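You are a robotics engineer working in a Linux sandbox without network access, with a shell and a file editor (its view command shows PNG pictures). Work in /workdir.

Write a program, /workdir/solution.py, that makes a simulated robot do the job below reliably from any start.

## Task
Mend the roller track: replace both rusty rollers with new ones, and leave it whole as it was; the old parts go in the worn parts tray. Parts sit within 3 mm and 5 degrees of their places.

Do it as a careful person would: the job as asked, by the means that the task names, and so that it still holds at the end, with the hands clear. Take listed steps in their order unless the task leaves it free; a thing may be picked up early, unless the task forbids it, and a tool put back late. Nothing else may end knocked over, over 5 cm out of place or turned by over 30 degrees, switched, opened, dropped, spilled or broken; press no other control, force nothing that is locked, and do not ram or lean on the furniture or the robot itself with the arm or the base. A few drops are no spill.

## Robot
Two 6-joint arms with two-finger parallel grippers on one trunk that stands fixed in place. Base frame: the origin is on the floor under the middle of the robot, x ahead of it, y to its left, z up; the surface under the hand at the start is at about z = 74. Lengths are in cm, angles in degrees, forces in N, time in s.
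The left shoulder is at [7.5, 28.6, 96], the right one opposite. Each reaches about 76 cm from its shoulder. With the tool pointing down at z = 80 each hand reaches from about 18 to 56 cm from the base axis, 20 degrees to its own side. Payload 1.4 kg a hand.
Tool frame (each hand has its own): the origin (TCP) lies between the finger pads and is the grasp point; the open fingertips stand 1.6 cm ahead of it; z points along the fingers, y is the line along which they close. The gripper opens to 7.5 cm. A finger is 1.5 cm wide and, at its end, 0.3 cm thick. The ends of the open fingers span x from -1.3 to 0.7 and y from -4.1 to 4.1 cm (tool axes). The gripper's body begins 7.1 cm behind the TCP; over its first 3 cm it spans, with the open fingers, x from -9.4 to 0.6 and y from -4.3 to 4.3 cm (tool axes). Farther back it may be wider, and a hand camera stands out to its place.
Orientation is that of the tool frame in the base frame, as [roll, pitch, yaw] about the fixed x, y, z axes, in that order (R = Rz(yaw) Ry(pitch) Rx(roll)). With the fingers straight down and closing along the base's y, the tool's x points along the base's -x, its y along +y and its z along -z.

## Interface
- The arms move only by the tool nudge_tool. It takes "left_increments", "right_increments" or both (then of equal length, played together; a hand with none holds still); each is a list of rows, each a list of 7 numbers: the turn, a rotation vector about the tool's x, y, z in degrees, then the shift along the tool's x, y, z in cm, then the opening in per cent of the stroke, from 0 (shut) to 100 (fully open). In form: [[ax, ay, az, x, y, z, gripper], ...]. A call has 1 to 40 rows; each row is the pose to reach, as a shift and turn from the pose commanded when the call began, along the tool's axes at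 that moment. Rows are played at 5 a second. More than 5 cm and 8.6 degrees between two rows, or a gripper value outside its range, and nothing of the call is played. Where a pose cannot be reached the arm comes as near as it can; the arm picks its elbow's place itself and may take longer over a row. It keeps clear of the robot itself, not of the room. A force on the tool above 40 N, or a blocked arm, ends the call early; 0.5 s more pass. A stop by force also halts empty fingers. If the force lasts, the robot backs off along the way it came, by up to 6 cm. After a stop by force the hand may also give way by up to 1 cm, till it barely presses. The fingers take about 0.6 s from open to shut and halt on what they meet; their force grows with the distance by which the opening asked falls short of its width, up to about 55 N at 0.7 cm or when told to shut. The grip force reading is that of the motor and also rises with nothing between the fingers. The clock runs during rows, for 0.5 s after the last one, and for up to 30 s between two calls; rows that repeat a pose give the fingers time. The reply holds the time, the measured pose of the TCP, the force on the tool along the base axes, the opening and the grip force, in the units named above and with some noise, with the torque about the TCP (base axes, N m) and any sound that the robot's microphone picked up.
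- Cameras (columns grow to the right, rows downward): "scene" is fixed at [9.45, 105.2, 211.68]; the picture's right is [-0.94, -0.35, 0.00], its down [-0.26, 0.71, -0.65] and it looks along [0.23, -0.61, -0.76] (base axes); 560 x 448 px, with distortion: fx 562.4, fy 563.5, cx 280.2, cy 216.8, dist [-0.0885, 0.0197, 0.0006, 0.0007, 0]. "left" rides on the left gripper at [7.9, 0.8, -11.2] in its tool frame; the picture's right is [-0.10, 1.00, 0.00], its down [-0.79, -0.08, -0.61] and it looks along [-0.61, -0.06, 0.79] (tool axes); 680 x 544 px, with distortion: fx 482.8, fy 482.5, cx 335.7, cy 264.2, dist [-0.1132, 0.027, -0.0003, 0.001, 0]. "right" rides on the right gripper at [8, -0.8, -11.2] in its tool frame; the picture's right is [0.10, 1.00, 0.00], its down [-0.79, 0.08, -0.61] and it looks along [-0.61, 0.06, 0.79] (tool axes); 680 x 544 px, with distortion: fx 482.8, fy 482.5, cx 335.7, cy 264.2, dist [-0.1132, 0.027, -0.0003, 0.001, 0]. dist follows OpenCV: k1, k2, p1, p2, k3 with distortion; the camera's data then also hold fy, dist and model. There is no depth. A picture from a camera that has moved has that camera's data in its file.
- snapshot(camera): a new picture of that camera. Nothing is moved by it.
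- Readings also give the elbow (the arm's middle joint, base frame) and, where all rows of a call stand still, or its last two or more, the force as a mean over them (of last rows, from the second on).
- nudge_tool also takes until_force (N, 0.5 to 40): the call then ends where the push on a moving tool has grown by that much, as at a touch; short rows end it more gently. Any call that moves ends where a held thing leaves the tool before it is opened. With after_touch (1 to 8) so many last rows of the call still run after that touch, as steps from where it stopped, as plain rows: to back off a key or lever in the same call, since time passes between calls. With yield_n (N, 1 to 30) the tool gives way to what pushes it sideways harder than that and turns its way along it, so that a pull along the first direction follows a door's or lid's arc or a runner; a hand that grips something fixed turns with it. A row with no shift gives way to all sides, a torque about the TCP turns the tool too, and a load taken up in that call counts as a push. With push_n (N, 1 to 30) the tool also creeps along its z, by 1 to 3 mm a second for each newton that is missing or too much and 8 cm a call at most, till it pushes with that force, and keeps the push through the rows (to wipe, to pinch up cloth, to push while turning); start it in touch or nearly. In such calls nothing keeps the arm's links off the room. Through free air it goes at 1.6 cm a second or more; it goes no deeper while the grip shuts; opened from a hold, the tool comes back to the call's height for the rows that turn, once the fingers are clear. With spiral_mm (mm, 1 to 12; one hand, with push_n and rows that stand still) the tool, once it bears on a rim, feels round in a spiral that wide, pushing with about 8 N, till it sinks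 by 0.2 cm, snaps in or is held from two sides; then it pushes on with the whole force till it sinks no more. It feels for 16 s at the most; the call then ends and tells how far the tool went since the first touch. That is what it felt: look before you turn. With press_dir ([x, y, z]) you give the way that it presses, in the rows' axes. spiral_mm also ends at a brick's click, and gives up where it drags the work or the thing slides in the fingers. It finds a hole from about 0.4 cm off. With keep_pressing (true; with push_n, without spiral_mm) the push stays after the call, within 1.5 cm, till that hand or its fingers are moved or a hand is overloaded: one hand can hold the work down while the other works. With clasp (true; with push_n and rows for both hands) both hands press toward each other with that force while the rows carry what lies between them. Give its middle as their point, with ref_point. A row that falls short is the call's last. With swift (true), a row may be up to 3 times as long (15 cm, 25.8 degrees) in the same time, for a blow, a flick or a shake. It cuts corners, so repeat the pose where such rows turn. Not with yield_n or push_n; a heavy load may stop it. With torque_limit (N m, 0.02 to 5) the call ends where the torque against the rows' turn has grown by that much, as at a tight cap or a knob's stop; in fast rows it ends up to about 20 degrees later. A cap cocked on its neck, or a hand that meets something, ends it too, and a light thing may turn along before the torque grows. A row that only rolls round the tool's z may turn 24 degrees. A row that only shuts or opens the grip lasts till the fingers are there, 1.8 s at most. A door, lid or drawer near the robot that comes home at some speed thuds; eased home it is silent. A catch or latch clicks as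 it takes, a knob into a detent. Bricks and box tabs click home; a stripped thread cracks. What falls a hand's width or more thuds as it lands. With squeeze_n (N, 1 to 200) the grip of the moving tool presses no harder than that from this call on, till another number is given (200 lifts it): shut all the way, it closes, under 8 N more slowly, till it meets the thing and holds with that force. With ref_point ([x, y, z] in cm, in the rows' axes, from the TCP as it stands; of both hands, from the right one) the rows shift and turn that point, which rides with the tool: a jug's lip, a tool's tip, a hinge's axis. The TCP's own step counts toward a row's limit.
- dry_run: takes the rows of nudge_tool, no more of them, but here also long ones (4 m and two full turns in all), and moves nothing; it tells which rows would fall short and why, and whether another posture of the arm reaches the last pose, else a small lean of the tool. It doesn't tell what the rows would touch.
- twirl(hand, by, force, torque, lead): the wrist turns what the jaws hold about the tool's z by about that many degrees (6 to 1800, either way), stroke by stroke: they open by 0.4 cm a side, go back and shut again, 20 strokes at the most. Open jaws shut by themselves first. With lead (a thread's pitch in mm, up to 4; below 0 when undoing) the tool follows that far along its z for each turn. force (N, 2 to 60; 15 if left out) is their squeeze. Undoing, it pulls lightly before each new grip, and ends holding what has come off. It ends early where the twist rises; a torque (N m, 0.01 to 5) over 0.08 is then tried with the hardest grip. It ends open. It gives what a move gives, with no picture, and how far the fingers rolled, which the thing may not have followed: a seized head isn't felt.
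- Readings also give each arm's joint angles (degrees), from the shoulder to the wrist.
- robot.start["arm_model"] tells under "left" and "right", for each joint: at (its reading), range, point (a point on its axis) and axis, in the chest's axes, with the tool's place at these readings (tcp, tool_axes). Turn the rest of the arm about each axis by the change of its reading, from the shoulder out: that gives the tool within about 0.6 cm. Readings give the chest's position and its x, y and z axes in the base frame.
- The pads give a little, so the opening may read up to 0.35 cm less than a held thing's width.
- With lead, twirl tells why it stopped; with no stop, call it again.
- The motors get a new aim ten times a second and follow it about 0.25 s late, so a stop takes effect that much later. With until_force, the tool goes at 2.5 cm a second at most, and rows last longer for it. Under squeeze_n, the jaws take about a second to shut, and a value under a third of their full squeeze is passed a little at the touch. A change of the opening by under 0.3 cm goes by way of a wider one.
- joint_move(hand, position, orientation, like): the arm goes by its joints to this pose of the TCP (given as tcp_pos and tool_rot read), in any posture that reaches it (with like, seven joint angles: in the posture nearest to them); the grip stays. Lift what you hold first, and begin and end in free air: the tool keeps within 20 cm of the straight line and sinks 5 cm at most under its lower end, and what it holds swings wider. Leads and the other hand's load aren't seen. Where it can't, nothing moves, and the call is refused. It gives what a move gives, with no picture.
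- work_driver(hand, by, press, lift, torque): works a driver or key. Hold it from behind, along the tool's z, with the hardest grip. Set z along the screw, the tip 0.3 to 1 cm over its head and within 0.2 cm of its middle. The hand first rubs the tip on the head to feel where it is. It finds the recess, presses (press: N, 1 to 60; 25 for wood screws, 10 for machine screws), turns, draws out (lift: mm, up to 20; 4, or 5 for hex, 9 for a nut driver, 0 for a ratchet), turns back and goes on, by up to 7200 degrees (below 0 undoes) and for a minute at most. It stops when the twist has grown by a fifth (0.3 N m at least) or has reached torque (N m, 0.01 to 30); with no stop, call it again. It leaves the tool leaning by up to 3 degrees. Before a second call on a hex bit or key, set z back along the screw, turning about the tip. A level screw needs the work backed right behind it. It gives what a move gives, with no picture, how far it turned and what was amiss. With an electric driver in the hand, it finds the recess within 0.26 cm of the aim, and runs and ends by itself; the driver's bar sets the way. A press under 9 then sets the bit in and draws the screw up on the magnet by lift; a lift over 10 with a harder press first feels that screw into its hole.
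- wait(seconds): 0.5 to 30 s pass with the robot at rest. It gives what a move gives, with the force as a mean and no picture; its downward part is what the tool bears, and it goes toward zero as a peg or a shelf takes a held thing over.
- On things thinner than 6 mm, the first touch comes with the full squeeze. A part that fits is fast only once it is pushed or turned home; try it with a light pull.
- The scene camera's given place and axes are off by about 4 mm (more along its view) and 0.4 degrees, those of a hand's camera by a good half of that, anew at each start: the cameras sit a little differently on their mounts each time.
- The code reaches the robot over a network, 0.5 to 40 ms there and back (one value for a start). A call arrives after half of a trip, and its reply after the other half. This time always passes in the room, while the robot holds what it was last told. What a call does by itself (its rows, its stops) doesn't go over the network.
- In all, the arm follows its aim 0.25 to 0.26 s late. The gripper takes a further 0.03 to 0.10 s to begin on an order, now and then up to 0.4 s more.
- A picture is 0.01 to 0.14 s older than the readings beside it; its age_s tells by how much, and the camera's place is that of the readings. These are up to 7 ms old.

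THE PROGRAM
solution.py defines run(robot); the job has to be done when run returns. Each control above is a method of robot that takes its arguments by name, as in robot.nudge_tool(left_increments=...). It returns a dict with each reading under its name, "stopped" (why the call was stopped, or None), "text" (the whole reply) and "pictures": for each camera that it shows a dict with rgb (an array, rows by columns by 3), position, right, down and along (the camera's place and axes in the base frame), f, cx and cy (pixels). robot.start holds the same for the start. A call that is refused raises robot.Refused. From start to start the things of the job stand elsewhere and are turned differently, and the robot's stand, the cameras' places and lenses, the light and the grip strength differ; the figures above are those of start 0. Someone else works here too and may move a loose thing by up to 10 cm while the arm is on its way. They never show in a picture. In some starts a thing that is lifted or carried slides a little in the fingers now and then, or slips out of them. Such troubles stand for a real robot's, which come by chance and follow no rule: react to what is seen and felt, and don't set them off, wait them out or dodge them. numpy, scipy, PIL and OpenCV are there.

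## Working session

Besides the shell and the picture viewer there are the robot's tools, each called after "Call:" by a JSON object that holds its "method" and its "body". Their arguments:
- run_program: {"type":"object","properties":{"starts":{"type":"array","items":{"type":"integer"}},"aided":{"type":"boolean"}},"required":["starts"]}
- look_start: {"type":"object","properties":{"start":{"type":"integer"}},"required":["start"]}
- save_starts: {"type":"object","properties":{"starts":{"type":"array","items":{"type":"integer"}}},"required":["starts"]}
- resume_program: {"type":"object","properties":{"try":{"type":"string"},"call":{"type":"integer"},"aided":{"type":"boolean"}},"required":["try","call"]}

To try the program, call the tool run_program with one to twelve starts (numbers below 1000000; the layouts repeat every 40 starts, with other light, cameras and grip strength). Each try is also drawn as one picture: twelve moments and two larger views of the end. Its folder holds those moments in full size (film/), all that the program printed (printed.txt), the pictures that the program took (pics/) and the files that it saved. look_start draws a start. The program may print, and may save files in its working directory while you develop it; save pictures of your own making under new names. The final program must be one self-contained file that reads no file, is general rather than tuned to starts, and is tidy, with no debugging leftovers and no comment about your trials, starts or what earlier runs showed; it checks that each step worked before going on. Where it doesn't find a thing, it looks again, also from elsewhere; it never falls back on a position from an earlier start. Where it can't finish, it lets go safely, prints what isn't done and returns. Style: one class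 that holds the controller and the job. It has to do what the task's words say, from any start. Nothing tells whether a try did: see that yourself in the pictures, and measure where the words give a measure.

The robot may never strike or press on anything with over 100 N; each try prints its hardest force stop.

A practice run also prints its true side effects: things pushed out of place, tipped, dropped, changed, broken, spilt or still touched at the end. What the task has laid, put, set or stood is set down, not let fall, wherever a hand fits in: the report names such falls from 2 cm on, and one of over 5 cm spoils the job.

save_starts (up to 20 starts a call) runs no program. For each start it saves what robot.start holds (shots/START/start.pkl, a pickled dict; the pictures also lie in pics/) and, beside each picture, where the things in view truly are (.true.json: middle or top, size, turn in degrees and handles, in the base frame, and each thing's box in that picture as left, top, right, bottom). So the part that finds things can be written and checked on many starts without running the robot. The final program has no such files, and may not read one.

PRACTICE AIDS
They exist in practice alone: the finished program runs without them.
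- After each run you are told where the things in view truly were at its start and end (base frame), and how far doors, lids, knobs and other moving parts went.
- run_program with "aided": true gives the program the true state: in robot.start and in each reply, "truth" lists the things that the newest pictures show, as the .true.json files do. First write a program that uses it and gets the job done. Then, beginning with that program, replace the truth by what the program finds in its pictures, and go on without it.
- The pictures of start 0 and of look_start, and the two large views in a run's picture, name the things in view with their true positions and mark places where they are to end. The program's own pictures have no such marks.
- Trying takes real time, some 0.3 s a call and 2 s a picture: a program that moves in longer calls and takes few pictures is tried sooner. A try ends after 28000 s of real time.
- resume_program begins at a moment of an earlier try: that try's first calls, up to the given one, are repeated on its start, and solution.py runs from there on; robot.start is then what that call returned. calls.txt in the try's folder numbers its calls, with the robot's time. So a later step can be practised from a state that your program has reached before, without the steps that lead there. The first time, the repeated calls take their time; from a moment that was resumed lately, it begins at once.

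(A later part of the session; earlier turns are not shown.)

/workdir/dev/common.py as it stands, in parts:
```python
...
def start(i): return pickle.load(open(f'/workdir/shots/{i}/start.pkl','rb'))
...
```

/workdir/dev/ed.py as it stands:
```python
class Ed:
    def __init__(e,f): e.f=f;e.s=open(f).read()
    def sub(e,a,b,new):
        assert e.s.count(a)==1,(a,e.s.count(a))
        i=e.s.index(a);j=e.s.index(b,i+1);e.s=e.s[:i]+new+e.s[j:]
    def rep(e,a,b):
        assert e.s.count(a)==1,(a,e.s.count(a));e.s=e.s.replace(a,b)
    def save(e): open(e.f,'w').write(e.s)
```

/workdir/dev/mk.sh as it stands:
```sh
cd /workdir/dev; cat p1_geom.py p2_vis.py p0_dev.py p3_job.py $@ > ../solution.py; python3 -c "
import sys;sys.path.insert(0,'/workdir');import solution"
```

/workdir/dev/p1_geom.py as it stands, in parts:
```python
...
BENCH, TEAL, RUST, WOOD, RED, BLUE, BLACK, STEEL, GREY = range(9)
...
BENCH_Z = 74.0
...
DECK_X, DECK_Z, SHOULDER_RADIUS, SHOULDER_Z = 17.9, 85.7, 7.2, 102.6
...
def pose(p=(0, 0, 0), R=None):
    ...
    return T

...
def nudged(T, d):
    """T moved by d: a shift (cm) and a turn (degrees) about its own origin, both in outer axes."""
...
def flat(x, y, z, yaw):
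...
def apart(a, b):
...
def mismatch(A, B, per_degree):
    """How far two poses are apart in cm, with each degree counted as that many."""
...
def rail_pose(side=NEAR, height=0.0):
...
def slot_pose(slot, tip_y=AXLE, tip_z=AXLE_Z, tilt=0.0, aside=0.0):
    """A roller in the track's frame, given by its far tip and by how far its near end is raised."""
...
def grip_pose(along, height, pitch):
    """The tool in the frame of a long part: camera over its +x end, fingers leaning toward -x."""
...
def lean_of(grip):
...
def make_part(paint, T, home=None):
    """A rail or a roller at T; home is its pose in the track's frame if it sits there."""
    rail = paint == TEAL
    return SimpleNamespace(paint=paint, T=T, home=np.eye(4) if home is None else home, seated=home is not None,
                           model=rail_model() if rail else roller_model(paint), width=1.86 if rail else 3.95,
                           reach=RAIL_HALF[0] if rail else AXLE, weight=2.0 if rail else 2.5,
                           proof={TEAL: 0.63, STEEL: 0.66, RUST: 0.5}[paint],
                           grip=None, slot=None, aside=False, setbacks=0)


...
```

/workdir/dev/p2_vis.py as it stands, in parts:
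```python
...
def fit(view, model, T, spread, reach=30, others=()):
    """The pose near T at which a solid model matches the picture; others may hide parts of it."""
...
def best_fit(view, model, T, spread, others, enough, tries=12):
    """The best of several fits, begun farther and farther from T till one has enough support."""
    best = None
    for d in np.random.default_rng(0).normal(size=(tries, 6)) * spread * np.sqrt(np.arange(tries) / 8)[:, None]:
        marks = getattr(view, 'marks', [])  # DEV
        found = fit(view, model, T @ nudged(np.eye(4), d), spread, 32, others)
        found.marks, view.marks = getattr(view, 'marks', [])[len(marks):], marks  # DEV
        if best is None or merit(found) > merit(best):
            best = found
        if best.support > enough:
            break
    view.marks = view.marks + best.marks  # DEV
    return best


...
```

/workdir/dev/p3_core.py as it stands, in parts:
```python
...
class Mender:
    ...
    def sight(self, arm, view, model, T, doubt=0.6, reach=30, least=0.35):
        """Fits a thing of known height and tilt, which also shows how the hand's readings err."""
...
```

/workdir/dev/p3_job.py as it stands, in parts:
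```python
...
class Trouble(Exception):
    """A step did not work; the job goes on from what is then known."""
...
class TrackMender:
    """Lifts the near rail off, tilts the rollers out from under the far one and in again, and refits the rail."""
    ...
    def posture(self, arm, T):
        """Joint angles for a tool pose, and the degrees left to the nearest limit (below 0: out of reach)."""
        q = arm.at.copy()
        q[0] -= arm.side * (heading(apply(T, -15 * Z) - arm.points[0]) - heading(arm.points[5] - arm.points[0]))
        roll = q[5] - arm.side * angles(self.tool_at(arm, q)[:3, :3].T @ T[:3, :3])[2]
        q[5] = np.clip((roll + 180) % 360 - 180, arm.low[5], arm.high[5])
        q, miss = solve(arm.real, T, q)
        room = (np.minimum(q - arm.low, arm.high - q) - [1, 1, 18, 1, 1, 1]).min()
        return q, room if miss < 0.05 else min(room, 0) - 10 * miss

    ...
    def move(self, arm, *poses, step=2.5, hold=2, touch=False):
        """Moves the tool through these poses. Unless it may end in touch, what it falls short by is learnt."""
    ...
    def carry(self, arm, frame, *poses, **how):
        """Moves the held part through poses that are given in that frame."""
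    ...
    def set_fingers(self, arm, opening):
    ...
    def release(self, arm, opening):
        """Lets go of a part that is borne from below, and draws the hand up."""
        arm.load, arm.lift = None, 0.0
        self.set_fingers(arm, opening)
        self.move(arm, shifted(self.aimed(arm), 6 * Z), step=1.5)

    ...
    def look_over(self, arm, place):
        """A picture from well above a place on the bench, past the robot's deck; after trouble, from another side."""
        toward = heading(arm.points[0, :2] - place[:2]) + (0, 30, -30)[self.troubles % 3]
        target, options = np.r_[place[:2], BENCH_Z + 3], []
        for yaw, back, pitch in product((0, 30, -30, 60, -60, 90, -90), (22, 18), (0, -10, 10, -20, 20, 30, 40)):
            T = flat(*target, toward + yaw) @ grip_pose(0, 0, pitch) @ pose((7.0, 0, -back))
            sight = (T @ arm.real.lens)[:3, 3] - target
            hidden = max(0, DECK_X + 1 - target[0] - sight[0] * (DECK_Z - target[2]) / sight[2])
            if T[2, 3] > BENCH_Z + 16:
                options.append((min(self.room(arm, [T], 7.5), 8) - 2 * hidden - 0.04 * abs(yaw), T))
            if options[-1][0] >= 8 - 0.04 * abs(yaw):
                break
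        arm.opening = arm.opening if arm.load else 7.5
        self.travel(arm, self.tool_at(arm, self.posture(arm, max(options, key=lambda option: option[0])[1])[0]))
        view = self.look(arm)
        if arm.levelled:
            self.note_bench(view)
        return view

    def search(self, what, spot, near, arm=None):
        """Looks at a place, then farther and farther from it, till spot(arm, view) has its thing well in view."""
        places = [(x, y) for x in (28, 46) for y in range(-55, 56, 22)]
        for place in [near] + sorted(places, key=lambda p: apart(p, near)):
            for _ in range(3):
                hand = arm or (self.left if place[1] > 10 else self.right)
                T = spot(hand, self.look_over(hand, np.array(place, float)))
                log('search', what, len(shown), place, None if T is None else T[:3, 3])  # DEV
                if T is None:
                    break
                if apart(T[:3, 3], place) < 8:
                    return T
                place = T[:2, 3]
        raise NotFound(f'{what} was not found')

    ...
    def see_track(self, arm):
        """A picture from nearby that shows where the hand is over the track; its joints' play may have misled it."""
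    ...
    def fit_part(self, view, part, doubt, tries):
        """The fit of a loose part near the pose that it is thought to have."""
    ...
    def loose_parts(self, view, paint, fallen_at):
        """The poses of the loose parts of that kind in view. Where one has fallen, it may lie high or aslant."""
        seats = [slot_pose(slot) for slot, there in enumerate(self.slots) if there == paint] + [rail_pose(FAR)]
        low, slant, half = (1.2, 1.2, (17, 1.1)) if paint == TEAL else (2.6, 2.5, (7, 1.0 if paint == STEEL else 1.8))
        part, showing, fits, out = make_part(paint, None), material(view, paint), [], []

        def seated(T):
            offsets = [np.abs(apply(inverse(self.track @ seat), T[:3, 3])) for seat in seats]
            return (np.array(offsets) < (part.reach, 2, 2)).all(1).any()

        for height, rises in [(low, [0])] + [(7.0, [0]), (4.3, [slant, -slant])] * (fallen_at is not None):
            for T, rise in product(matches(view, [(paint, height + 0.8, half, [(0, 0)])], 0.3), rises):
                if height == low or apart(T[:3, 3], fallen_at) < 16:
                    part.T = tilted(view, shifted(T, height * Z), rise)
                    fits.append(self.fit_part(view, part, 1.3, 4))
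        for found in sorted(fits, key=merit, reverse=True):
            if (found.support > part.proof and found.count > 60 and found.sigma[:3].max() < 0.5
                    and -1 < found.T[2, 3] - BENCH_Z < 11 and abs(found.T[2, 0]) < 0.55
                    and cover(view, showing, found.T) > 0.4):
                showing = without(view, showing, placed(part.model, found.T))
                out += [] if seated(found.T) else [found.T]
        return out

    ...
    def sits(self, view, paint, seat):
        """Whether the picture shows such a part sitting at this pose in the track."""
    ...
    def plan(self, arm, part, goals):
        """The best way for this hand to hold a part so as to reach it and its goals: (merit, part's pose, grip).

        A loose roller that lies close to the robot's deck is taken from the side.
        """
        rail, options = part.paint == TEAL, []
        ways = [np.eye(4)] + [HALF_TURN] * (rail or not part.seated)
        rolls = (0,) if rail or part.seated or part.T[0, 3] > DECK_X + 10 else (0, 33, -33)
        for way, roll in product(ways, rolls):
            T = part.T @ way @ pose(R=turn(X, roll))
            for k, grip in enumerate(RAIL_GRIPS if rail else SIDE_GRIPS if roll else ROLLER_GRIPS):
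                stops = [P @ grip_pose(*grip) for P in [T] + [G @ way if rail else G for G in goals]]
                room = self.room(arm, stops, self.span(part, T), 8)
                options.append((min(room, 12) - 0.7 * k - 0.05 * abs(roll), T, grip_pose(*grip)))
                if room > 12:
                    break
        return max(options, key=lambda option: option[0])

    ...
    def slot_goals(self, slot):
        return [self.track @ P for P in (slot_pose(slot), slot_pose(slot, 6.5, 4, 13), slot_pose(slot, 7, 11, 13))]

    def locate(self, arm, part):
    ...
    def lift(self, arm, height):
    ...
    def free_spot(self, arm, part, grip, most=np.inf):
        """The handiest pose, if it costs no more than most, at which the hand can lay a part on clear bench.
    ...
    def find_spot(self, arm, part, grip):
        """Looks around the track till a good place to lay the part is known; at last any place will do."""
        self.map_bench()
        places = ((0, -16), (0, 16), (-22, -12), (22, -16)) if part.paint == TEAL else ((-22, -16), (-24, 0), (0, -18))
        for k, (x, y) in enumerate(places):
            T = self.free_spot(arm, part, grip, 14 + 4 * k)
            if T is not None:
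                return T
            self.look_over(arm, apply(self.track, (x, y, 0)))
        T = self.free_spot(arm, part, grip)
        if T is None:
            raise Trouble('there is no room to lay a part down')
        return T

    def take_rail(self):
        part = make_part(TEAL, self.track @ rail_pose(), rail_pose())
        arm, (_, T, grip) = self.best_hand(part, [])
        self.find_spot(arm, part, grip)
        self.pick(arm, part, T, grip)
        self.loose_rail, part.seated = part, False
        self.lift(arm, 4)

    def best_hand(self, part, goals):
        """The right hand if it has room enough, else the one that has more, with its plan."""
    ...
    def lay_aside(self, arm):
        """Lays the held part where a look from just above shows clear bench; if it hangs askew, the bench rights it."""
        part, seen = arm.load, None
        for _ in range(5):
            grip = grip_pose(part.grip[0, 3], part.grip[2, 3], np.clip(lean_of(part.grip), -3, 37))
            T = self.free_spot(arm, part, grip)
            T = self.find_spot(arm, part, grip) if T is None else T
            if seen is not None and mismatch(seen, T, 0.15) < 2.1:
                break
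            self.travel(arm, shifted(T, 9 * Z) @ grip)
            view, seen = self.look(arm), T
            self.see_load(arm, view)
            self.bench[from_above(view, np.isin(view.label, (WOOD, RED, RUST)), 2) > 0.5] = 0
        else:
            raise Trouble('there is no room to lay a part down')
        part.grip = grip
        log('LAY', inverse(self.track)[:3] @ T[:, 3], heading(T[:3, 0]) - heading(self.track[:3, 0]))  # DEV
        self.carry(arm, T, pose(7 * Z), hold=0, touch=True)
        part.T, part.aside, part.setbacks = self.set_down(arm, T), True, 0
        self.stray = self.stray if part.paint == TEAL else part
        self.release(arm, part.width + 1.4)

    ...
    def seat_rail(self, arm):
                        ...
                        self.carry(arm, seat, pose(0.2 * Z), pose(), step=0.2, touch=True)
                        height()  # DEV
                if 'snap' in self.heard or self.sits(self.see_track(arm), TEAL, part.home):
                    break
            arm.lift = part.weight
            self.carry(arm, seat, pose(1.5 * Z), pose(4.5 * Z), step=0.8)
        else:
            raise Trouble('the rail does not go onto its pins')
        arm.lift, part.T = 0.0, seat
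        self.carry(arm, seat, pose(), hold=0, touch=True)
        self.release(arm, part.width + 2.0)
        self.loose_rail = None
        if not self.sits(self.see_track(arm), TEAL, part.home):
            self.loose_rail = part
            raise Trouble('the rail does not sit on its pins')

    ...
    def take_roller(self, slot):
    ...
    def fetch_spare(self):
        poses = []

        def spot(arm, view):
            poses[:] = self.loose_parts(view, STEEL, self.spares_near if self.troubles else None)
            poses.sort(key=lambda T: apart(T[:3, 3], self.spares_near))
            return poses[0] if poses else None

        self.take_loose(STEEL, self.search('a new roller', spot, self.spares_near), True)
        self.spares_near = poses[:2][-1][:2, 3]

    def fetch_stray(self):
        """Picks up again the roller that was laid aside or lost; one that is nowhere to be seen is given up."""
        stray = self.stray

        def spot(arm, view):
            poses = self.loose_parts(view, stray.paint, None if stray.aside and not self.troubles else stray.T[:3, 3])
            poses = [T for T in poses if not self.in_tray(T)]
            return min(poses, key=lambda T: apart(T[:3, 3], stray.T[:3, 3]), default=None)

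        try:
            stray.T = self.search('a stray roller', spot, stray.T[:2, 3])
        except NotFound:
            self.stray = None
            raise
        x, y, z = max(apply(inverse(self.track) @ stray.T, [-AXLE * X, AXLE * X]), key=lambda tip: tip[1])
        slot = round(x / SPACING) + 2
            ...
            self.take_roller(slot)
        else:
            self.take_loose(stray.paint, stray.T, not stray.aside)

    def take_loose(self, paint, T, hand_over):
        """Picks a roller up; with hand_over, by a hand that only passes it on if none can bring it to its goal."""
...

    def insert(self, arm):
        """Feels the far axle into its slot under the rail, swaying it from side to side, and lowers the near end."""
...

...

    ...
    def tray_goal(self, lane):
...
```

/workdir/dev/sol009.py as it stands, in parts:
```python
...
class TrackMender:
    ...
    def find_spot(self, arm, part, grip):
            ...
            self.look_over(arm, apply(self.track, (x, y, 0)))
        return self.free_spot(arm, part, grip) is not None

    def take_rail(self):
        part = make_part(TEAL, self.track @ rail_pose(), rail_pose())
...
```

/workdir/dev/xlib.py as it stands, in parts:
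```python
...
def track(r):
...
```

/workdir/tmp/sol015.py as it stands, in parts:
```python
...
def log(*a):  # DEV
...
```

```bash
cd /workdir/dev; python3 sm.py 015; grep -n -B12 -A6 "HEARD.*pop" ../runs/015_start18/dev.txt | tail -40 | cut -c1-220
```

```text
015_start4  rT20[pop](lay 0,-17) rR30 rR30 rS30+=? !there is no room to lay a part down!  lS30(lay -12,-23) rS20+= rT14.[snap].
015_start14  rT20[pop](lay 0,-16) rR35 rR30 lS30(lay -26,-17) rS35+= lS30+= rT20.[snap].
015_start17  rT20[pop](lay -0,-15) rR30 rR30 lS30+= lS20+= rT0xx.[snap].
015_start18  lT20[pop](lay -5,18) rR12 rR12 lS35+ STOPPED 173.7 [ 30.63 -11.28  78.76] [6.74 0.1  4.76] 7 row 8 (row 8: the arm would meet the robot's body; short by 0.6 cm and 2.0 degrees)=+ STOPPED 195.8 [ 30.64 -11.29  78.61] [6.75 0.11 4.61] 7 row 9 (row 9: the arm would meet the robot's body; short by 0.4 cm and 1.0 degrees)=+=+=+= lS12+= lT20x...[snap].[pop]
015_start30  rT20[pop](lay 36,-1) rR30 rR30 lS30(lay -3,21) rS35+=????????????? !a new roller was not found! ????????????? !a new roller was not found!  lS20+= rT20x.[snap].
015_start32  rT20[pop] !the right hand has lost its part!  rT20[snap][pop](lay 36,2) rR30 rR30 !there is no room to lay a part down!  !there is no room to lay a part down!  !there is no room to lay a part down!  !there is no room to lay a part down!  !there is no room to lay a part down!  !there is no room to lay a part down!  !there is no room to lay a part down!  !there is no room to lay a part down!  !there is no room to lay a part down!  !there is no room to lay a part down!  !there is no room to lay a part down! 
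015_start33  rT20[pop](lay 4,-17) rR30 rR30 lS30(lay -30,-13) rS30+= lS35x(3.9)x(4.6) !the roller does not come free!  !the track is not where it was! (lay -29,-12) rS30+= rT20.[snap].
015_start38  rT14[pop](lay 0,16) rR12 rR12? lS12+=????????????? !a new roller was not found!  !there is no room to lay a part down!  !there is no room to lay a part down! ????????????? !a new roller was not found!  lS20+= rT14..[snap].
29-search the tray 5 [ 33.  -39.5] [ 33. -40.  74.]
30-rust in tray 0.0 0
31-  scene [-1.63 -0.95 -0.23  0.03  0.48  0.13] sup 0.57 763
32-  move r t 36.4 at [ 25.83 -42.16  99.94] off [-0.17 -0.16 -0.06  0.03  0.4  -0.42] F [-1.2, 0.5, -0.7] w 7.5
33-  move l t 41.1 at [19.5  14.5  92.61] off [-0.1   0.16  0.05 -0.1  -0.08  0.14] F [0.6, 0.0, 0.6] w 7.5
34-  spot 16.492494746699002 [50.5  -2.   75.18] 91.62060380295333 [-5.34 18.41]
35-PICK left 1 [22.78 -3.31 79.8 ] 81.62060380295333 [3.7 0.  0.9] -20.0
36-  move l t 44.7 at [23.29  0.39 88.02] off [-0.02  0.04 -0.18  0.28 -0.19 -0.19] F [-1.7, 0.2, -0.9] w 4.2
37-  track 7 [-0.04 -0.25  0.15  0.04 -0.06 -0.02] sup 0.71 486
38-  move l t 46.3 at [23.22  0.27 84.22] off [-0.1  -0.08 -0.08  0.11 -0.21 -0.04] F [-0.7, 0.1, 0.8] w 4.2
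39-  track 8 [-0.03  0.   -0.01 -0.04  0.05  0.02] sup 0.75 456
40-  move l t 48.3 at [23.26  0.41 80.7 ] off [-0.06  0.06  0.    0.37 -0.1   0.07] F [-0.3, 0.0, -0.1] w 4.2
41:HEARD pop 51.8
42-  move l t 51.8 at [23.31  0.17 84.73] off [-0.01 -0.18  0.03 -0.27 -0.39 -0.09] F [0.3, -0.8, -2.7] w 1.85
43-  spot 16.492494746699002 [50.5  -2.   75.18] 91.62060380295333 [-5.34 18.41]
44-  move l t 58.5 at [50.49  1.68 85.23] off [ 0.1  -0.09  0.16 -0.52 -0.27 -0.11] F [5.3, -3.4, -0.9] w 1.85
45-  load 9 [ 3.6  -0.01  0.9 ] -19.5 sup 0.78 58 [0.07 0.02 0.06 0.92 0.24 0.07]
46-  spot 16.492494746699002 [50.5  -2.   75.18] 91.62060380295333 [-5.34 18.41]
47-LAY [-5.34 18.41  1.18] 190.0
--
280-  holes [-0.29 -0.28  2.99 -0.29 -0.19  2.97]
281-  move l t 356.7 at [23.34  0.28 81.35] off [ 0.04 -0.03  0.05  0.01  0.45  0.08] F [-1.0, 0.4, 0.8] w 1.86
282-  move l t 358.3 at [23.23  0.38 80.52] off [-0.07  0.07 -0.28 -0.18  0.57  0.24] F [0.0, -1.4, 0.2] w 1.86
283-  holes [0.05 0.03 0.18 0.05 0.11 0.09]
284-  move l t 360.0 at [23.2   0.42 80.18] off [-0.1   0.11 -0.22  0.07  0.16 -0.01] F [-2.1, -1.8, 7.4] w 1.86
285-  holes [ 0.09  0.12 -0.23  0.09  0.12 -0.21]
286-  move l t 361.5 at [23.2   0.47 80.13] off [-0.1   0.16 -0.27  0.39  0.21 -0.15] F [-2.5, 0.5, 10.5] w 1.86
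287-  holes [ 0.14  0.16 -0.35  0.14  0.11 -0.23]
288-HEARD snap 363.1
289-  move l t 363.1 at [23.2   0.56 80.08] off [-0.1   0.25 -0.32  0.8   0.26 -0.18] F [-2.2, 0.7, 13.4] w 1.86
290-  holes [ 0.24  0.18 -0.5   0.24  0.12 -0.24]
291-  move l t 364.0 at [23.19  0.34 80.23] off [-0.11  0.03 -0.17  0.1   0.34 -0.19] F [-2.6, 1.3, 2.3] w 1.86
292:HEARD pop 366.2
293-  move l t 367.9 at [23.34  0.52 86.27] off [ 0.04  0.21 -0.13  0.11  0.34 -0.19] F [0.3, 0.0, -1.7] w 3.86
294-  track 57 [-0.04 -0.05 -0.05  0.   -0.4   0.03] sup 0.72 469
295-  part 57 [22.75 -3.37 79.74] [-0.03 -0.06 -0.06 -0.25 -0.32 -0.08] sup 0.94 101 [0.2  0.05 0.1  2.55 0.37 0.07]
296-  sits [-0.06  0.03 -0.03 -0.06  0.01 -0.1 ]
297-  move l t 373.6 at [25.7  41.55 99.56] off [-0.3  -0.45 -0.44 -1.8  -0.48  0.18] F [0.5, -0.7, -0.9] w 3.86
298-  move r t 378.5 at [26.43 -9.55 98.93] off [-0.13 -0.01 -0.07  0.05  0.25  0.05] F [-0.8, -0.7, 0.6] w 7.5
```

```bash
cd /workdir/dev; cat > t50.py <<'E'
import pickle,numpy as np,glob,sys
np.set_printoptions(precision=2,suppress=True,linewidth=200)
st,calls=pickle.load(open('/workdir/runs/015_start18/log.pkl','rb'))
for n,kw,r in calls:
    if n=='nudge_tool' and 361<r['t']<369:
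        print(np.array(list(kw.values())[0]));print(r['text'][:900]);print()
E
python3 t50.py; cat ../runs/015_start18/printed.txt; ls ../runs/015_start18 ../runs/015_start18/film | head -40 | tr '\n' ' '
```

```text
[[-0.35  0.01  0.05 -0.19  0.01 -0.78  0.  ]
 [ 0.38  1.41 -0.33  0.61 -0.26 -0.    0.  ]
 [ 1.16  2.86 -0.72  1.42 -0.63  0.47  0.  ]
 [ 1.16  2.86 -0.72  1.42 -0.63  0.47  0.  ]
 [ 1.16  2.86 -0.72  1.42 -0.63  0.47  0.  ]]
t: 361.5
left_tcp_pos: [23.14, -0.14, 80.34]
left_tool_rot: [-177.9, 19.8, 82.7]
left_ft_force: [-2.5, 0.5, 10.5]
left_mean force: [-1.05, 1.44, 10.1]
left_torque: [-0.19, -0.1, 0.04]
left_grip_width: 1.86
left_finger_force: 52.9
left_joint angles: [58.0, 23.0, 0.0, 119.1, 23.7, 76.0, -37.9]
left_elbow: [12.51, 19.61, 120.32]
right_tcp_pos: [25.52, -43.38, 99.8]
right_tool_rot: [-177.5, 3.2, 154.5]
right_ft_force: [0.7, 0.0, 0.3]
right_mean force: [0.74, -0.02, 0.31]
right_torque: [0.01, 0.0, 0.0]
right_grip_width: 7.5
right_finger_force: 0.0
right_joint angles: [-31.8, -1.3, 0.0, 101.4, 76.5, 92.1, -6.3]
right_elbow: [7.19, -30.69, 122.39]
left joints allow a turn about the tool's z of: [10.0, -160.0]
chest position: [-0.01, -0.0, 96.0]
chest axes: [[1.0, 0.0, 0.0001], [0.0, 1.0, 0.0], [-0.0001, 0.0, 1.0]]

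[[-0.35  0.01  0.05 -0.17  0.   -0.78  0.  ]
 [ 0.39  1.41 -0.31  0.61 -0.26  0.    0.  ]
 [ 1.17  2.87 -0.67  1.4  -0.63  0.47  0.  ]
 [ 1.17  2.87 -0.67  1.4  -0.63  0.47  0.  ]
 [ 1.17  2.87 -0.67  1.4  -0.63  0.47  0.  ]]
t: 363.1
left_tcp_pos: [23.14, -0.05, 80.29]
left_tool_rot: [-177.8, 19.4, 82.7]
left_ft_force: [-2.2, 0.7, 13.4]
left_mean force: [-1.98, -0.71, 13.82]
left_torque: [-0.37, -0.37, 0.06]
left_grip_width: 1.86
left_finger_force: 53.0
left_joint angles: [58.0, 23.0, 0.0, 119.1, 23.9, 76.1, -37.9]
left_elbow: [12.5, 19.5, 120.31]
right_tcp_pos: [25.51, -43.38, 99.8]
right_tool_rot: [-177.5, 3.2, 154.5]
right_ft_force: [0.9, -0.9, -0.1]
right_mean force: [0.84, -0.27, 0.29]
right_torque: [0.02, -0.02, -0.01]
right_grip_width: 7.5
right_finger_force: 0.1
right_joint angles: [-31.8, -1.3, 0.0, 101.4, 76.5, 92.1, -6.3]
right_elbow: [7.19, -30.69, 122.39]
left joints allow a turn about the tool's z of: [10.0, -160.0]
chest position: [-0.01, -0.0, 96.0]
chest axes: [[1.0, 0.0, 0.0002], [0.0, 1.0, 0.0], [-0.0002, 0.0, 1.0]]
heard: snap

[[-1.75 -4.29  1.07 -2.06  0.87 -0.95  0.  ]
 [-3.5  -8.57  2.15 -4.13  1.73 -1.9   0.  ]]
t: 364.0
left_tcp_pos: [23.13, -0.27, 80.44]
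left_tool_rot: [-177.8, 20.1, 82.7]
left_ft_force: [-2.6, 1.3, 2.3]
left_torque: [-0.12, -0.52, 0.08]
left_grip_width: 1.86
left_finger_force: 53.5
left_joint angles: [58.0, 22.9, 0.0, 119.1, 23.6, 75.7, -37.8]
left_elbow: [12.5, 19.61, 120.29]
right_tcp_pos: [25.51, -43.38, 99.8]
right_tool_rot: [-177.5, 3.2, 154.5]
right_ft_force: [1.4, -0.2, -0.7]
right_torque: [0.0, 0.0, -0.03]
right_grip_width: 7.5
right_finger_force: 0.1
right_joint angles: [-31.8, -1.3, 0.0, 101.4, 76.5, 92.1, -6.3]
right_elbow: [7.19, -30.69, 122.39]
left joints allow a turn about the tool's z of: [30.0, -160.0]
chest position: [-0.01, -0.0, 96.0]
chest axes: [[1.0, 0.0, 0.0001], [0.0, 1.0, 0.0], [-0.0001, 0.0, 1.0]]

[[ 0.    0.    0.    0.    0.    0.   51.47]
 [-0.   -0.    0.    0.    0.    0.   51.47]
 [-0.   -0.    0.    0.    0.    0.   51.47]]
t: 366.2
left_tcp_pos: [23.04, -0.32, 80.48]
left_tool_rot: [-177.7, 20.2, 82.7]
left_ft_force: [-1.0, 0.0, -0.2]
left_mean force: [0.2, 0.1, 0.05]
left_torque: [0.02, -0.02, -0.02]
left_grip_width: 3.86
left_finger_force: 0.1
left_joint angles: [58.1, 22.8, 0.0, 119.1, 23.7, 75.6, -37.8]
left_elbow: [12.5, 19.61, 120.29]
right_tcp_pos: [25.51, -43.38, 99.8]
right_tool_rot: [-177.5, 3.2, 154.5]
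right_ft_force: [0.0, -0.9, 0.0]
right_mean force: [0.68, -0.22, 0.44]
right_torque: [0.0, 0.01, -0.01]
right_grip_width: 7.5
right_finger_force: 0.1
right_joint angles: [-31.8, -1.3, 0.0, 101.4, 76.5, 92.1, -6.3]
right_elbow: [7.19, -30.69, 122.39]
left joints allow a turn about the tool's z of: [30.0, -160.0]
chest position: [0.0, -0.0, 96.0]
chest axes: [[1.0, 0.0, 0.0], [0.0, 1.0, 0.0], [0.0, 0.0, 1.0]]
heard: pop

[[-0.82 -1.05  0.36 -1.21  0.19 -2.22 51.47]
 [-0.82 -1.05  0.36 -1.69  0.09 -3.63 51.47]
 [-0.82 -1.05  0.36 -2.18 -0.   -5.04 51.47]
 [-0.82 -1.05  0.36 -2.67 -0.1  -6.45 51.47]
 [-0.82 -1.05  0.36 -2.67 -0.1  -6.45 51.47]
 [-0.82 -1.05  0.36 -2.67 -0.1  -6.45 51.47]]
t: 367.9
left_tcp_pos: [23.28, -0.09, 86.48]
left_tool_rot: [-177.8, 20.1, 82.7]
left_ft_force: [0.3, 0.0, -1.7]
left_mean force: [-0.2, 0.22, -0.93]
left_torque: [-0.01, 0.03, 0.0]
left_grip_width: 3.86
left_finger_force: 0.0
left_joint angles: [57.6, 15.7, 0.0, 113.0, 37.0, 75.6, -38.2]
left_elbow: [10.9, 22.3, 121.39]
right_tcp_pos: [25.51, -43.38, 99.8]
right_tool_rot: [-177.5, 3.2, 154.5]
right_ft_force: [-0.1, -0.1, 0.1]
right_mean force: [0.76, -0.52, 0.06]
right_torque: [-0.02, -0.01, -0.03]
right_grip_width: 7.5
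right_finger_force: 0.1
right_joint angles: [-31.8, -1.3, 0.0, 101.4, 76.5, 92.1, -6.3]
right_elbow: [7.19, -30.69, 122.39]
left joints allow a turn about the tool's z of: [80.0, -160.0]
chest position: [0.0, -0.0, 96.0]
chest axes: [[1.0, 0.0, 0.0], [0.0, 1.0, 0.0], [0.0, 0.0, 1.0]]

The track is mended and the rusty rollers are in the tray.
END 386.6 58 0
../runs/015_start18: calls.txt dev.txt film film.png log.pkl pics printed.txt solution.py v001.jpg v002.jpg v003.jpg v004.jpg v005.jpg v006.jpg v007.jpg v008.jpg v009.jpg v010.jpg v011.jpg v012.jpg v013.jpg v014.jpg v015.jpg v016.jpg v017.jpg v018.jpg v019.jpg v020.jpg v021.jpg v022.jpg v023.jpg v024.jpg v025.jpg v026.jpg v027.jpg v028.jpg v029.jpg v030.jpg v031.jpg 
```

```bash
cd /workdir/runs; grep -H "^option" 012*/dev.txt 015*/dev.txt 013*/dev.txt | awk '{printf "%s %s %s %.1f\n",$1,$2,$3,$4}' | sed 's#/dev.txt:option##' | awk '{a[$1]=a[$1]" | "$2" "$3" "$4} END{for(k in a)print k,a[k]}' | sort | cut -c1-150; grep -n -A32 "^PICK left 7" 015_start33/dev.txt | tail -34 | cut -c1-200
```

```text
012_start14  | 3 left -14.7 | 3 right 7.8 | 1 left 12.0
012_start16  | 3 right -3.5 | 3 right 9.2 | 3 right 10.7 | 1 right 9.2
012_start18  | 3 left 0.4 | 3 left 0.4 | 1 left 5.9
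012_start23  | 3 left 12.0 | 3 left 12.0 | 1 left 12.0
012_start24  | 3 left -40.0 | 3 right 12.0 | 1 left 12.0
012_start25  | 3 right -25.3 | 3 right 9.9 | 1 left 12.0
012_start26  | 3 left -54.3 | 3 right 9.5 | 1 left 12.0
012_start27  | 3 right 12.0 | 1 right -6.4 | 1 right 12.0
012_start28  | 3 right -9.2 | 3 right 7.8 | 1 left 12.0 | 1 left 12.0
012_start29  | 3 right -23.0 | 3 right 12.0 | 1 right 7.8
012_start30  | 3 right 2.5 | 3 right -8.6 | 1 right 9.9
012_start6  | 3 left -13.3 | 3 right 3.9 | 1 left 12.0
013_start18  | 3 left 0.4 | 3 left 0.4 | 1 left 5.8
013_start25  | None right 10.8 | 3 left -26.1 | 3 right 9.9 | 1 left 12.0
013_start31  | 3 left -27.5 | 3 right 12.0 | 3 left -27.5 | 3 right 12.0
013_start32  | 3 right -11.6 | 3 right 3.9 | 3 right -0.2 | 3 right 3.4 | 3 right 9.9 | 1 right 9.9
013_start33  | None right 12.0 | 3 right -14.5 | 3 right 12.0 | 1 left 9.4 | 1 right 12.0
013_start34  | 3 right 12.0 | 1 left 7.8
013_start35  | 3 left 12.0 | 1 left 12.0 | 1 left 12.0
013_start36  | 3 left -27.8 | 3 right 9.9 | 1 left 12.0
013_start37  | 3 left 12.0 | 3 left 12.0 | 3 right 9.9 | 3 left 12.0
013_start38  | None right 9.2 | 3 left 5.1 | 1 left -2.4 | 1 left -3.5 | 1 left -3.4 | 1 left 9.2
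013_start39  | None right 12.0 | 3 right -11.2 | 3 right 12.0 | 1 left 7.8
015_start14  | 3 left -14.8 | 3 right 9.9 | 1 left 12.0
015_start17  | 3 left 12.0 | 1 left 10.3
015_start18  | 3 left 8.0 | 1 left 9.7
015_start30  | 3 right 2.4 | 3 right -5.1 | 1 left 10.3
015_start32  | 3 right -10.8 | 3 right -9.9 | 3 right -10.4 | 3 right -15.5 | 3 right -9.4 | 3 right -10.2 | 3 right -15.0 | 3 right -9.5 | 3 right -1
015_start33  | 3 right -14.7 | 3 right 12.0 | 1 left 9.4 | 1 right 12.0
015_start38  | 3 left 9.7 | 1 left 2.8 | 1 left 1.1 | 1 left 3.0
015_start4  | 3 right 12.0 | 1 right 0.1 | 1 right 0.4 | 1 right 10.3
--
186:PICK left 7 [47.7  22.85 76.57] 88.87689937857067 [0.  0.  0.3] -35.0
187-  move l t 211.8 at [47.76 22.88 84.33] off [ 0.06  0.04 -0.04 -0.03 -0.2   0.18] F [-0.5, 0.4, 1.3] w 6.2
188-  part 32 [47.86 23.16 76.6 ] [ 0.16  0.32  0.03  0.31 -0.01  0.39] sup 0.94 63 [0.21 0.02 0.09 0.01 1.24 0.26]
189-  move l t 213.2 at [47.9  23.21 80.42] off [ 0.04  0.05 -0.08  0.16 -0.01  0.1 ] F [-0.8, -0.1, 1.2] w 6.2
190-  part 33 [47.82 23.22 76.59] [-0.05  0.05 -0.01 -0.37  0.    0.05] sup 1.00 67 [0.23 0.01 0.03 0.01 0.48 0.14]
191-  move l t 215.1 at [47.82 23.33 76.93] off [ 0.    0.12  0.05  0.06  0.05 -0.15] F [0.7, -0.6, 0.8] w 6.2
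192-  move l t 218.7 at [47.73 23.31 81.85] off [-0.09  0.1  -0.03  0.07  0.38 -0.39] F [0.0, 0.6, -3.4] w 3.95
193-  move l t 224.7 at [48.39 -1.29 87.21] off [-0.07 -0.18  1.31 -0.91 -0.73 -0.19] F [0.0, 0.3, -1.8] w 3.95
194-  track 34 [ 0.19 -0.41  0.18  0.22 -0.07  0.07] sup 0.84 343
195-  load 34 [ 0.15 -0.02  0.26] -34.7 sup 0.93 81 [0.03 0.01 0.01 0.01 0.1  0.08]
196-  move l t 226.8 at [47.96 -1.28 80.84] off [-0.15 -0.14 -0.19 -0.09  0.12 -0.03] F [-0.3, -0.7, -2.7] w 3.95
197-  track 35 [-0.04 -0.01 -0.03 -0.04  0.31 -0.04] sup 0.82 300
198-  load 35 [ 0.15 -0.02  0.28] -34.7 sup 0.93 83 [0.03 0.01 0.01 0.01 0.1  0.08]
199-  tips [  0.12   6.37   4.54   0.11 -11.39   8.54]
200-  move l t 239.0 at [50.41 -0.75 80.38] off [-0.08  0.05 -0.17 -0.13  0.22 -0.08] F [2.0, -1.1, -2.0] w 3.95
201-  track 36 [ 0.61 -0.02  0.1   0.03 -0.05  0.31] sup 0.84 232
202-  load 36 [ 0.16 -0.01  0.29] -34.6 sup 0.92 87 [0.03 0.01 0.01 0.01 0.1  0.08]
203-  tips [-0.09  8.21  3.87 -0.21 -9.5   8.05]
204-  move l t 240.8 at [48.44 -0.97 80.07] off [ 0.04  0.13 -0.39 -0.23  0.01 -0.11] F [-2.9, 2.3, -4.5] w 3.95
205-  move l t 242.5 at [48.09 -1.01 83.21] off [-0.31  0.09 -1.15  1.02  1.29 -0.04] F [3.5, -2.8, -3.1] w 3.95
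206-  track 37 [-0.47 -0.01 -0.29  0.28  0.57 -0.27] sup 0.84 292
207-  load 37 [ 0.15 -0.02  0.27] -34.9 sup 0.94 82 [0.03 0.01 0.01 0.01 0.1  0.08]
208-  move l t 244.5 at [47.98 -1.05 81.86] off [-0.13  0.09  0.67 -0.58 -0.56 -0.06] F [-3.6, 3.3, -3.7] w 3.95
209-  track 38 [ 0.81  0.24 -0.48 -0.19  1.47  4.7 ] sup 0.08 38
210-  track 38 [ 0.75 -0.67  1.32 -1.67 -2.13  0.02] sup 0.81 290
211-  load 38 [ 0.16 -0.01  0.29] -34.8 sup 0.92 88 [0.03 0.01 0.01 0.01 0.09 0.08]
212-  tips [ -0.96   5.63   4.03  -0.88 -12.01   8.51]
213-  move l t 257.3 at [48.61 -0.38 78.68] off [-1.87  0.42 -2.03  1.67  4.43 -1.01] F [-1.7, -1.7, -2.6] w 3.95
214-  track 39 [ 0.58  0.37 -0.9   2.2   2.83 -0.32] sup 0.13 41
215-  track 39 [-0.32  0.22 -0.9   1.66  2.96  1.67] sup 0.14 40
216-  track 39 [ 0.93  0.81 -0.35  1.31 -0.58  1.21] sup 0.84 273
217-  load 39 [ 0.16 -0.02  0.28] -34.9 sup 0.92 81 [0.03 0.01 0.01 0.01 0.1  0.08]
218-  tips [ 0.88  7.79  4.58  0.37 -9.89  8.87]
```

```bash
cd /workdir/dev; for f in p1_geom p2_vis p3_job; do cp $f.py ${f}_015.py; done; cat > e16.py <<'E'
from ed import Ed
e=Ed('p2_vis.py')
e.rep('''    for d in np.random.default_rng(0).normal(size=(tries, 6)) * spread * np.sqrt(np.arange(tries) / 8)[:, None]:
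''','''    for k, d in enumerate(np.random.default_rng(0).normal(size=(tries, 6)) * spread):
''')
e.rep("found = fit(view, model, T @ nudged(np.eye(4), d), spread, 32, others)","found = fit(view, model, T @ nudged(np.eye(4), d * np.sqrt(k / 8)), spread, 12 if k % 3 == 2 else 32, others)")
e.save()
e=Ed('p1_geom.py')
e.rep("grip=None, slot=None, aside=False, setbacks=0)","grip=None, slot=None, aside=False, hemmed=False, setbacks=0)")
e.save()
e=Ed('p3_job.py')
e.rep("[1, 1, 18, 1, 1, 1]","[1, 1, 24, 1, 1, 1]")
e.rep('''        arm.load, arm.lift = None, 0.0
        self.set_fingers(arm, opening)
        self.move(''','''        arm.load, arm.lift = None, min(arm.lift, 0.0)
        self.set_fingers(arm, opening)
        arm.lift = 0.0
        self.move(''')
e.rep('''        target, options = np.r_[place[:2], BENCH_Z + 3], []
''','''        target, options = np.r_[place[:2], BENCH_Z + 3], []
        nearest = np.r_[max(place[0] - 9, DECK_X), target[1:]]
''')
e.rep('''            sight = (T @ arm.real.lens)[:3, 3] - target
            hidden = max(0, DECK_X + 1 - target[0] - sight[0] * (DECK_Z - target[2]) / sight[2])
''','''            sight = (T @ arm.real.lens)[:3, 3] - nearest
            hidden = max(0, DECK_X - 1 - nearest[0] - sight[0] * (DECK_Z - nearest[2]) / sight[2])
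''')
e.rep("for x in (28, 46) for y in range(-55, 56, 22)]","for x in (25, 38, 51) for y in range(-55, 56, 22)]")
e.rep('''                    fits.append(self.fit_part(view, part, 1.3, 4))
''','''                    fits.append(self.fit_part(view, part, 1.3, 4))
                    if 0.45 < fits[-1].support < 0.8 and fits[-1].count > 50:
                        part.T = fits[-1].T
                        fits[-1] = max(fits[-1], self.fit_part(view, part, 0.7, 24), key=merit)
''')
e.rep("rolls = (0,) if rail or part.seated or part.T[0, 3] > DECK_X + 10 else (0, 33, -33)","rolls = (0,) if rail or part.seated or part.hemmed or part.T[0, 3] > DECK_X + 10 else (0, 33, -33)")
e.rep("A loose roller that lies close to the robot's deck is taken from the side.","A loose roller that lies close to the robot's deck is taken from the side, if no other is in the way.")
e.rep("options.append((min(room, 12) - 0.7 * k - 0.05 * abs(roll), T, grip_pose(*grip)))","options.append((min(room, 4 + room / 3, 8) - 0.6 * k - 0.04 * abs(roll), T, grip_pose(*grip)))")
e.rep('''        return [self.track @ P for P in (slot_pose(slot), slot_pose(slot, 6.5, 4, 13), slot_pose(slot, 7, 11, 13))]
''','''        way = [slot_pose(slot, tilt=tilt) for tilt in (0, 4, 8, 13)] + [slot_pose(slot, 6.5, z, 13) for z in (4, 6, 8.5, 11)]
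        return [self.track @ P for P in way]
''')
e.rep('''        """Looks around the track till a good place to lay the part is known; at last any place will do."""''',
'''        """Looks around the track till a good place to lay the part is known; at last any place will do, or None."""''')
e.sub('''        T = self.free_spot(arm, part, grip)
        if T is None:
            raise Trouble('there is no room''','''    def take_rail''','''        return self.free_spot(arm, part, grip)

''')
e.rep('''        self.find_spot(arm, part, grip)
        self.pick(arm, part, T, grip)
        self.loose_rail''','''        if self.find_spot(arm, part, grip) is None:
            raise Trouble('there is no room to lay the rail down')
        self.pick(arm, part, T, grip)
        self.loose_rail''')
e.rep('''            if seen is not None and mismatch(seen, T, 0.15) < 2.1:
                break
''','''            if T is None:
                raise Trouble('there is no room to lay a part down')
            if seen is not None and mismatch(seen, T, 0.15) < 2.1:
                break
''')
e.rep('''        else:
            raise Trouble('there is no room to lay a part down')
        part.grip = grip''','''        else:
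            raise Trouble('the bench is not clear where it seemed to be')
        part.grip = grip''')
e.rep('''        arm.lift, part.T = 0.0, seat
        self.carry(arm, seat, pose(), hold=0, touch=True)
''','''        arm.lift, part.T = -4.0, seat
        self.carry(arm, seat, pose(), hold=0, touch=True)
''')
e.rep('''        if not self.sits(self.see_track(arm), TEAL, part.home):
            self.loose_rail = part''','''        if 'pop' in self.heard.split('snap')[-1] or not self.sits(self.see_track(arm), TEAL, part.home):
            self.loose_rail = part''')
e.rep('''        self.take_loose(STEEL, self.search('a new roller', spot, self.spares_near), True)
        self.spares_near = poses[:2][-1][:2, 3]
''','''        self.search('a new roller', spot, self.spares_near)
        parts = [make_part(STEEL, T) for T in poses[:2]]
        for part, other in zip(parts, parts[::-1]):
            part.hemmed = other.T[0, 3] > part.T[0, 3] and apart(other.T[:3, 3], part.T[:3, 3]) < 10
        taken = self.take_loose(parts, True)
        self.spares_near = min(parts, key=lambda part: part is taken).T[:2, 3]
''')
e.rep("self.take_loose(stray.paint, stray.T, not stray.aside)","self.take_loose([make_part(stray.paint, stray.T)], not stray.aside)")
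e.sub('''    def take_loose(self''','''    def insert(self''','''    def take_loose(self, parts, may_pass):
        """Picks up the handiest of these like rollers and returns it; a new one is meant for the rightmost empty slot.

        If no hand can bring it to its goal, the other passes it on: by way of the bench, or else of a nearer slot.
        """
        empty = [slot for slot in range(5) if self.slots[slot] is None]
        routes = [(0, None, [self.tray_goal(self.lane)])] if parts[0].paint == RUST else [
            (0 if slot == empty[-1] else 4.5, slot, self.slot_goals(slot)) for slot in empty]
        options = []
        for part, (cost, slot, goals) in product(parts, routes + [(2.5, routes[-1][1], [])] * may_pass):
            arm, (room, T, grip) = self.best_hand(part, goals)
            options.append((min(room, 5) - cost + 0.02 * T[0, 3], part, slot, not goals, arm, T, grip))
            log('option', part.T[:2, 3], cost, slot, arm.name, round(room, 1))  # DEV
        for worth, part, slot, passing, arm, T, grip in sorted(options, key=lambda option: -option[0]):
            if not passing or self.find_spot(arm, part, grip) is not None:
                break
        nearer = [k for k in self.worn if k < (slot or 0) and self.slots[k] == STEEL]
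        if worth < 0.5 and nearer and not self.stray:
            self.take_roller(nearer[0])
            self.right.load.slot = slot
            return None
        part.slot, part.setbacks = slot, 2 * passing
        self.pick(arm, part, T, grip)
        self.stray = None
        self.lift(arm, 5)
        return part

''')
e.save()
E
python3 e16.py && sh mk.sh && cat > t51.py <<'E'
import sys,glob,pickle,json,time,numpy as np
sys.path.insert(0,'/workdir')
import solution as S
S.log=lambda *a:None
from types import SimpleNamespace as N
class Done(Exception): pass
for n in (map(int,sys.argv[1:]) if sys.argv[1:] else range(40)):
    st=pickle.load(open(f'/workdir/shots/{n}/start.pkl','rb'))
    tr=json.load(open(glob.glob(f'/workdir/shots/{n}/pics/*scene*.true.json')[0]))['things']
    f=[t for t in tr if t['name']=='track frame'][0]
    m=S.TrackMender(N(start=st));m.track=S.flat(*f['centre'][:2],74,f['yaw']);m.slots=[7,None,7,None,7];m.worn=[1,3]
    o='';t0=time.time()
    part=S.make_part(S.TEAL,m.track@S.rail_pose(),S.rail_pose())
    arm,(room,T,g)=m.best_hand(part,[]);o+=' rail %s %.1f l%.0f'%(arm.name[0],room,S.lean_of(g))
    for s in(1,3):
        part=S.make_part(S.RUST,m.track@S.slot_pose(s),S.slot_pose(s))
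        room,T,g=m.plan(m.right,part,m.slot_goals(s));o+=' R %.1f l%.0f'%(room,S.lean_of(g))
    P=[S.flat(*t['centre'],t['yaw']+90) for t in tr if t['name']=='track roller' and t['centre'][2]<77.3]
    m.find_spot=lambda *a:1;m.lift=lambda *a:None
    def pick(arm,part,T,g):
        global o
        goals=[] if part.setbacks else m.slot_goals(part.slot)
        o+=' | x%.0f %s%s>%d %.1f roll %.0f l%.0f'%(T[0,3],arm.name[0],' PASS' if part.setbacks else '',part.slot,m.plan(arm,part,goals)[0],np.degrees(np.arcsin(T[2,1])),S.lean_of(g));m.slots[part.slot]=7
    def tk(k):
        global o
        o+=' SHIFT';m.right.load=N();
    m.pick=pick;m.take_roller=tk
    for k in range(2):
        parts=[S.make_part(S.STEEL,T) for T in P]
        for part,other in zip(parts,parts[::-1]): part.hemmed=other.T[0,3]>part.T[0,3]
        taken=m.take_loose(parts,True);P=[p.T for p in parts if p is not taken]
    print(n,'x%.0f'%m.track[0,3],o,'%.1fs'%(time.time()-t0),flush=True)
E
(python3 t51.py $(seq 0 2 38) > /workdir/tmp/a.txt & python3 t51.py $(seq 1 2 39) > /workdir/tmp/b.txt; wait); sort -n /workdir/tmp/a.txt /workdir/tmp/b.txt
```

```text
0 x49  rail r 8.0 l20 R 8.0 l30 R 8.0 l30 | x47 l PASS>3 8.0 roll 0 l30 | x40 l>1 6.8 roll 0 l30 3.8s
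1 x37  rail r 8.0 l20 R 8.0 l30 R 8.0 l30 | x40 l>3 8.0 roll 0 l30 | x34 l>1 8.0 roll 0 l30 1.8s
2 x34  rail r 8.0 l20 R 7.9 l30 R 7.2 l25 | x35 l>3 7.5 roll 0 l30 | x28 l>1 3.7 roll 0 l12 2.8s
3 x50  rail r 8.0 l20 R 8.0 l30 R 8.0 l30 | x52 l PASS>3 8.0 roll 0 l30 | x46 l PASS>1 8.0 roll 0 l30 4.0s
4 x44  rail r 8.0 l20 R 8.0 l30 R 8.0 l30 | x32 r>3 8.0 roll 0 l30 | x25 r>1 3.6 roll 0 l30 2.1s
5 x42  rail r 8.0 l20 R 8.0 l30 R 8.0 l30 | x38 l PASS>3 8.0 roll 0 l30 | x32 l>1 7.0 roll 0 l30 2.9s
6 x36  rail r 8.0 l20 R 8.0 l30 R 8.0 l30 | x41 l PASS>3 8.0 roll 0 l30 | x34 l>1 8.0 roll 0 l30 2.4s
7 x53  rail r 8.0 l20 R 6.6 l35 R 8.0 l30 | x54 l PASS>3 8.0 roll 0 l30 | x47 l PASS>1 8.0 roll 0 l30 4.8s
8 x41  rail r 8.0 l20 R 8.0 l30 R 8.0 l30 | x34 l>3 8.0 roll 0 l30 | x29 l>1 3.8 roll 0 l12 2.6s
9 x42  rail r 8.0 l20 R 8.0 l30 R 8.0 l30 | x35 l PASS>3 8.0 roll 0 l30 | x29 l>1 2.6 roll 0 l12 3.0s
10 x40  rail r 8.0 l20 R 8.0 l30 R 8.0 l30 | x42 l>3 8.0 roll 0 l30 | x36 l>1 8.0 roll 0 l30 1.6s
11 x43  rail r 8.0 l20 R 8.0 l30 R 8.0 l30 | x30 r>3 7.4 roll 0 l25 | x36 r>1 3.2 roll 0 l25 1.7s
12 x51  rail r 8.0 l20 R -36.5 l35 R 8.0 l30 | x44 l PASS>3 8.0 roll 0 l30 | x38 l>1 8.0 roll 0 l30 3.9s
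13 x51  rail r 8.0 l20 R 8.0 l30 R 8.0 l30 | x44 l PASS>3 8.0 roll 0 l30 | x38 l>1 5.4 roll 0 l35 4.2s
14 x51  rail r 8.0 l20 R 5.1 l35 R 8.0 l30 | x51 l PASS>3 8.0 roll 0 l30 | x44 l>1 8.0 roll 0 l30 3.9s
15 x51  rail r 8.0 l20 R 8.0 l30 R 8.0 l30 | x49 l PASS>3 8.0 roll 0 l30 | x43 l PASS>1 8.0 roll 0 l30 4.5s
16 x35  rail r 7.8 l20 R 7.8 l30 R 7.6 l30 | x30 r>3 7.4 roll 0 l25 | x37 l>1 8.0 roll 0 l30 2.4s
17 x42  rail r 8.0 l20 R 8.0 l30 R 8.0 l30 | x33 l>3 7.4 roll 0 l30 | x27 l>1 6.7 roll 33 l20 3.7s
18 x31  rail l 3.0 l20 R 5.6 l12 R 5.1 l12 | x32 l>3 2.7 roll 0 l12 | x25 l>1 5.8 roll -33 l12 3.3s
19 x50  rail r 8.0 l20 R 8.0 l30 R 8.0 l30 | x45 l PASS>3 8.0 roll 0 l30 | x38 l>1 6.6 roll 0 l35 3.7s
20 x41  rail r 8.0 l20 R 8.0 l30 R 8.0 l30 | x46 l>3 4.8 roll 0 l35 | x40 l>1 8.0 roll 0 l30 2.9s
21 x48  rail r 8.0 l20 R 5.9 l35 R 8.0 l30 | x43 l>3 4.8 roll 0 l35 | x37 l>1 8.0 roll 0 l30 3.9s
22 x51  rail r 8.0 l20 R 8.0 l30 R 8.0 l30 | x50 l PASS>3 8.0 roll 0 l30 | x44 l PASS>1 8.0 roll 0 l30 4.4s
23 x42  rail r 8.0 l20 R 8.0 l30 R 8.0 l30 | x45 l>3 8.0 roll 0 l30 | x39 l>1 8.0 roll 0 l30 2.3s
24 x51  rail r 8.0 l20 R 6.6 l35 R 8.0 l30 | x50 l PASS>3 8.0 roll 0 l30 | x43 l>1 8.0 roll 0 l30 3.9s
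25 x49  rail r 8.0 l20 R 8.0 l30 R 8.0 l30 | x48 l PASS>3 8.0 roll 0 l30 | x42 l>1 8.0 roll 0 l30 3.9s
26 x51  rail r 8.0 l20 R 7.4 l30 R 8.0 l30 | x49 l PASS>3 8.0 roll 0 l30 | x43 l>1 8.0 roll 0 l30 4.0s
27 x46  rail r 8.0 l20 R 8.0 l30 R 8.0 l30 | x34 r>3 8.0 roll 0 l30 | x40 l PASS>1 8.0 roll 0 l30 2.5s
28 x51  rail r 8.0 l20 R 8.0 l30 R 8.0 l30 | x44 l PASS>3 8.0 roll 0 l30 | x37 l>1 6.6 roll 0 l35 4.3s
29 x55  rail r 8.0 l20 R 6.7 l30 R 8.0 l30 | x37 r>3 6.6 roll 0 l35 | x44 l PASS>1 8.0 roll 0 l30 4.6s
30 x36  rail r 8.0 l20 R 8.0 l30 R 8.0 l30 | x31 r>3 5.1 roll 0 l30 | x24 l>1 6.7 roll 33 l20 3.7s
31 x51  rail r 8.0 l20 R -5.1 l35 R 8.0 l30 | x46 l PASS>3 8.0 roll 0 l30 | x39 l>1 4.3 roll 0 l35 6.0s
32 x38  rail r 8.0 l20 R 8.0 l30 R 8.0 l30 | x31 r>3 6.6 roll 0 l35 | x38 l>1 8.0 roll 0 l30 2.4s
33 x51  rail r 8.0 l20 R 8.0 l30 R 8.0 l30 | x48 l PASS>3 8.0 roll 0 l30 | x41 l>1 6.6 roll 0 l35 4.6s
34 x42  rail r 8.0 l20 R 8.0 l30 R 8.0 l30 | x38 r>3 8.0 roll 0 l30 | x44 l>1 4.8 roll 0 l35 3.3s
35 x40  rail r 8.0 l20 R 8.0 l30 R 8.0 l30 | x48 l>3 8.0 roll 0 l30 | x42 l>1 8.0 roll 0 l30 2.2s
36 x46  rail r 8.0 l20 R 8.0 l30 R 6.6 l35 | x43 l PASS>3 8.0 roll 0 l30 | x36 l>1 7.4 roll 0 l30 3.6s
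37 x42  rail r 8.0 l20 R 8.0 l30 R 8.0 l30 | x46 l>3 8.0 roll 0 l30 | x40 l>1 8.0 roll 0 l30 1.9s
38 x32  rail r 1.0 l14 R 5.3 l12 R 5.6 l12 | x27 l>3 5.2 roll -33 l12 | x20 l>1 4.7 roll 33 l20 4.7s
39 x44  rail r 8.0 l20 R 8.0 l30 R 8.0 l30 | x44 l PASS>3 8.0 roll 0 l30 | x37 l>1 4.8 roll 0 l35 4.5s
```

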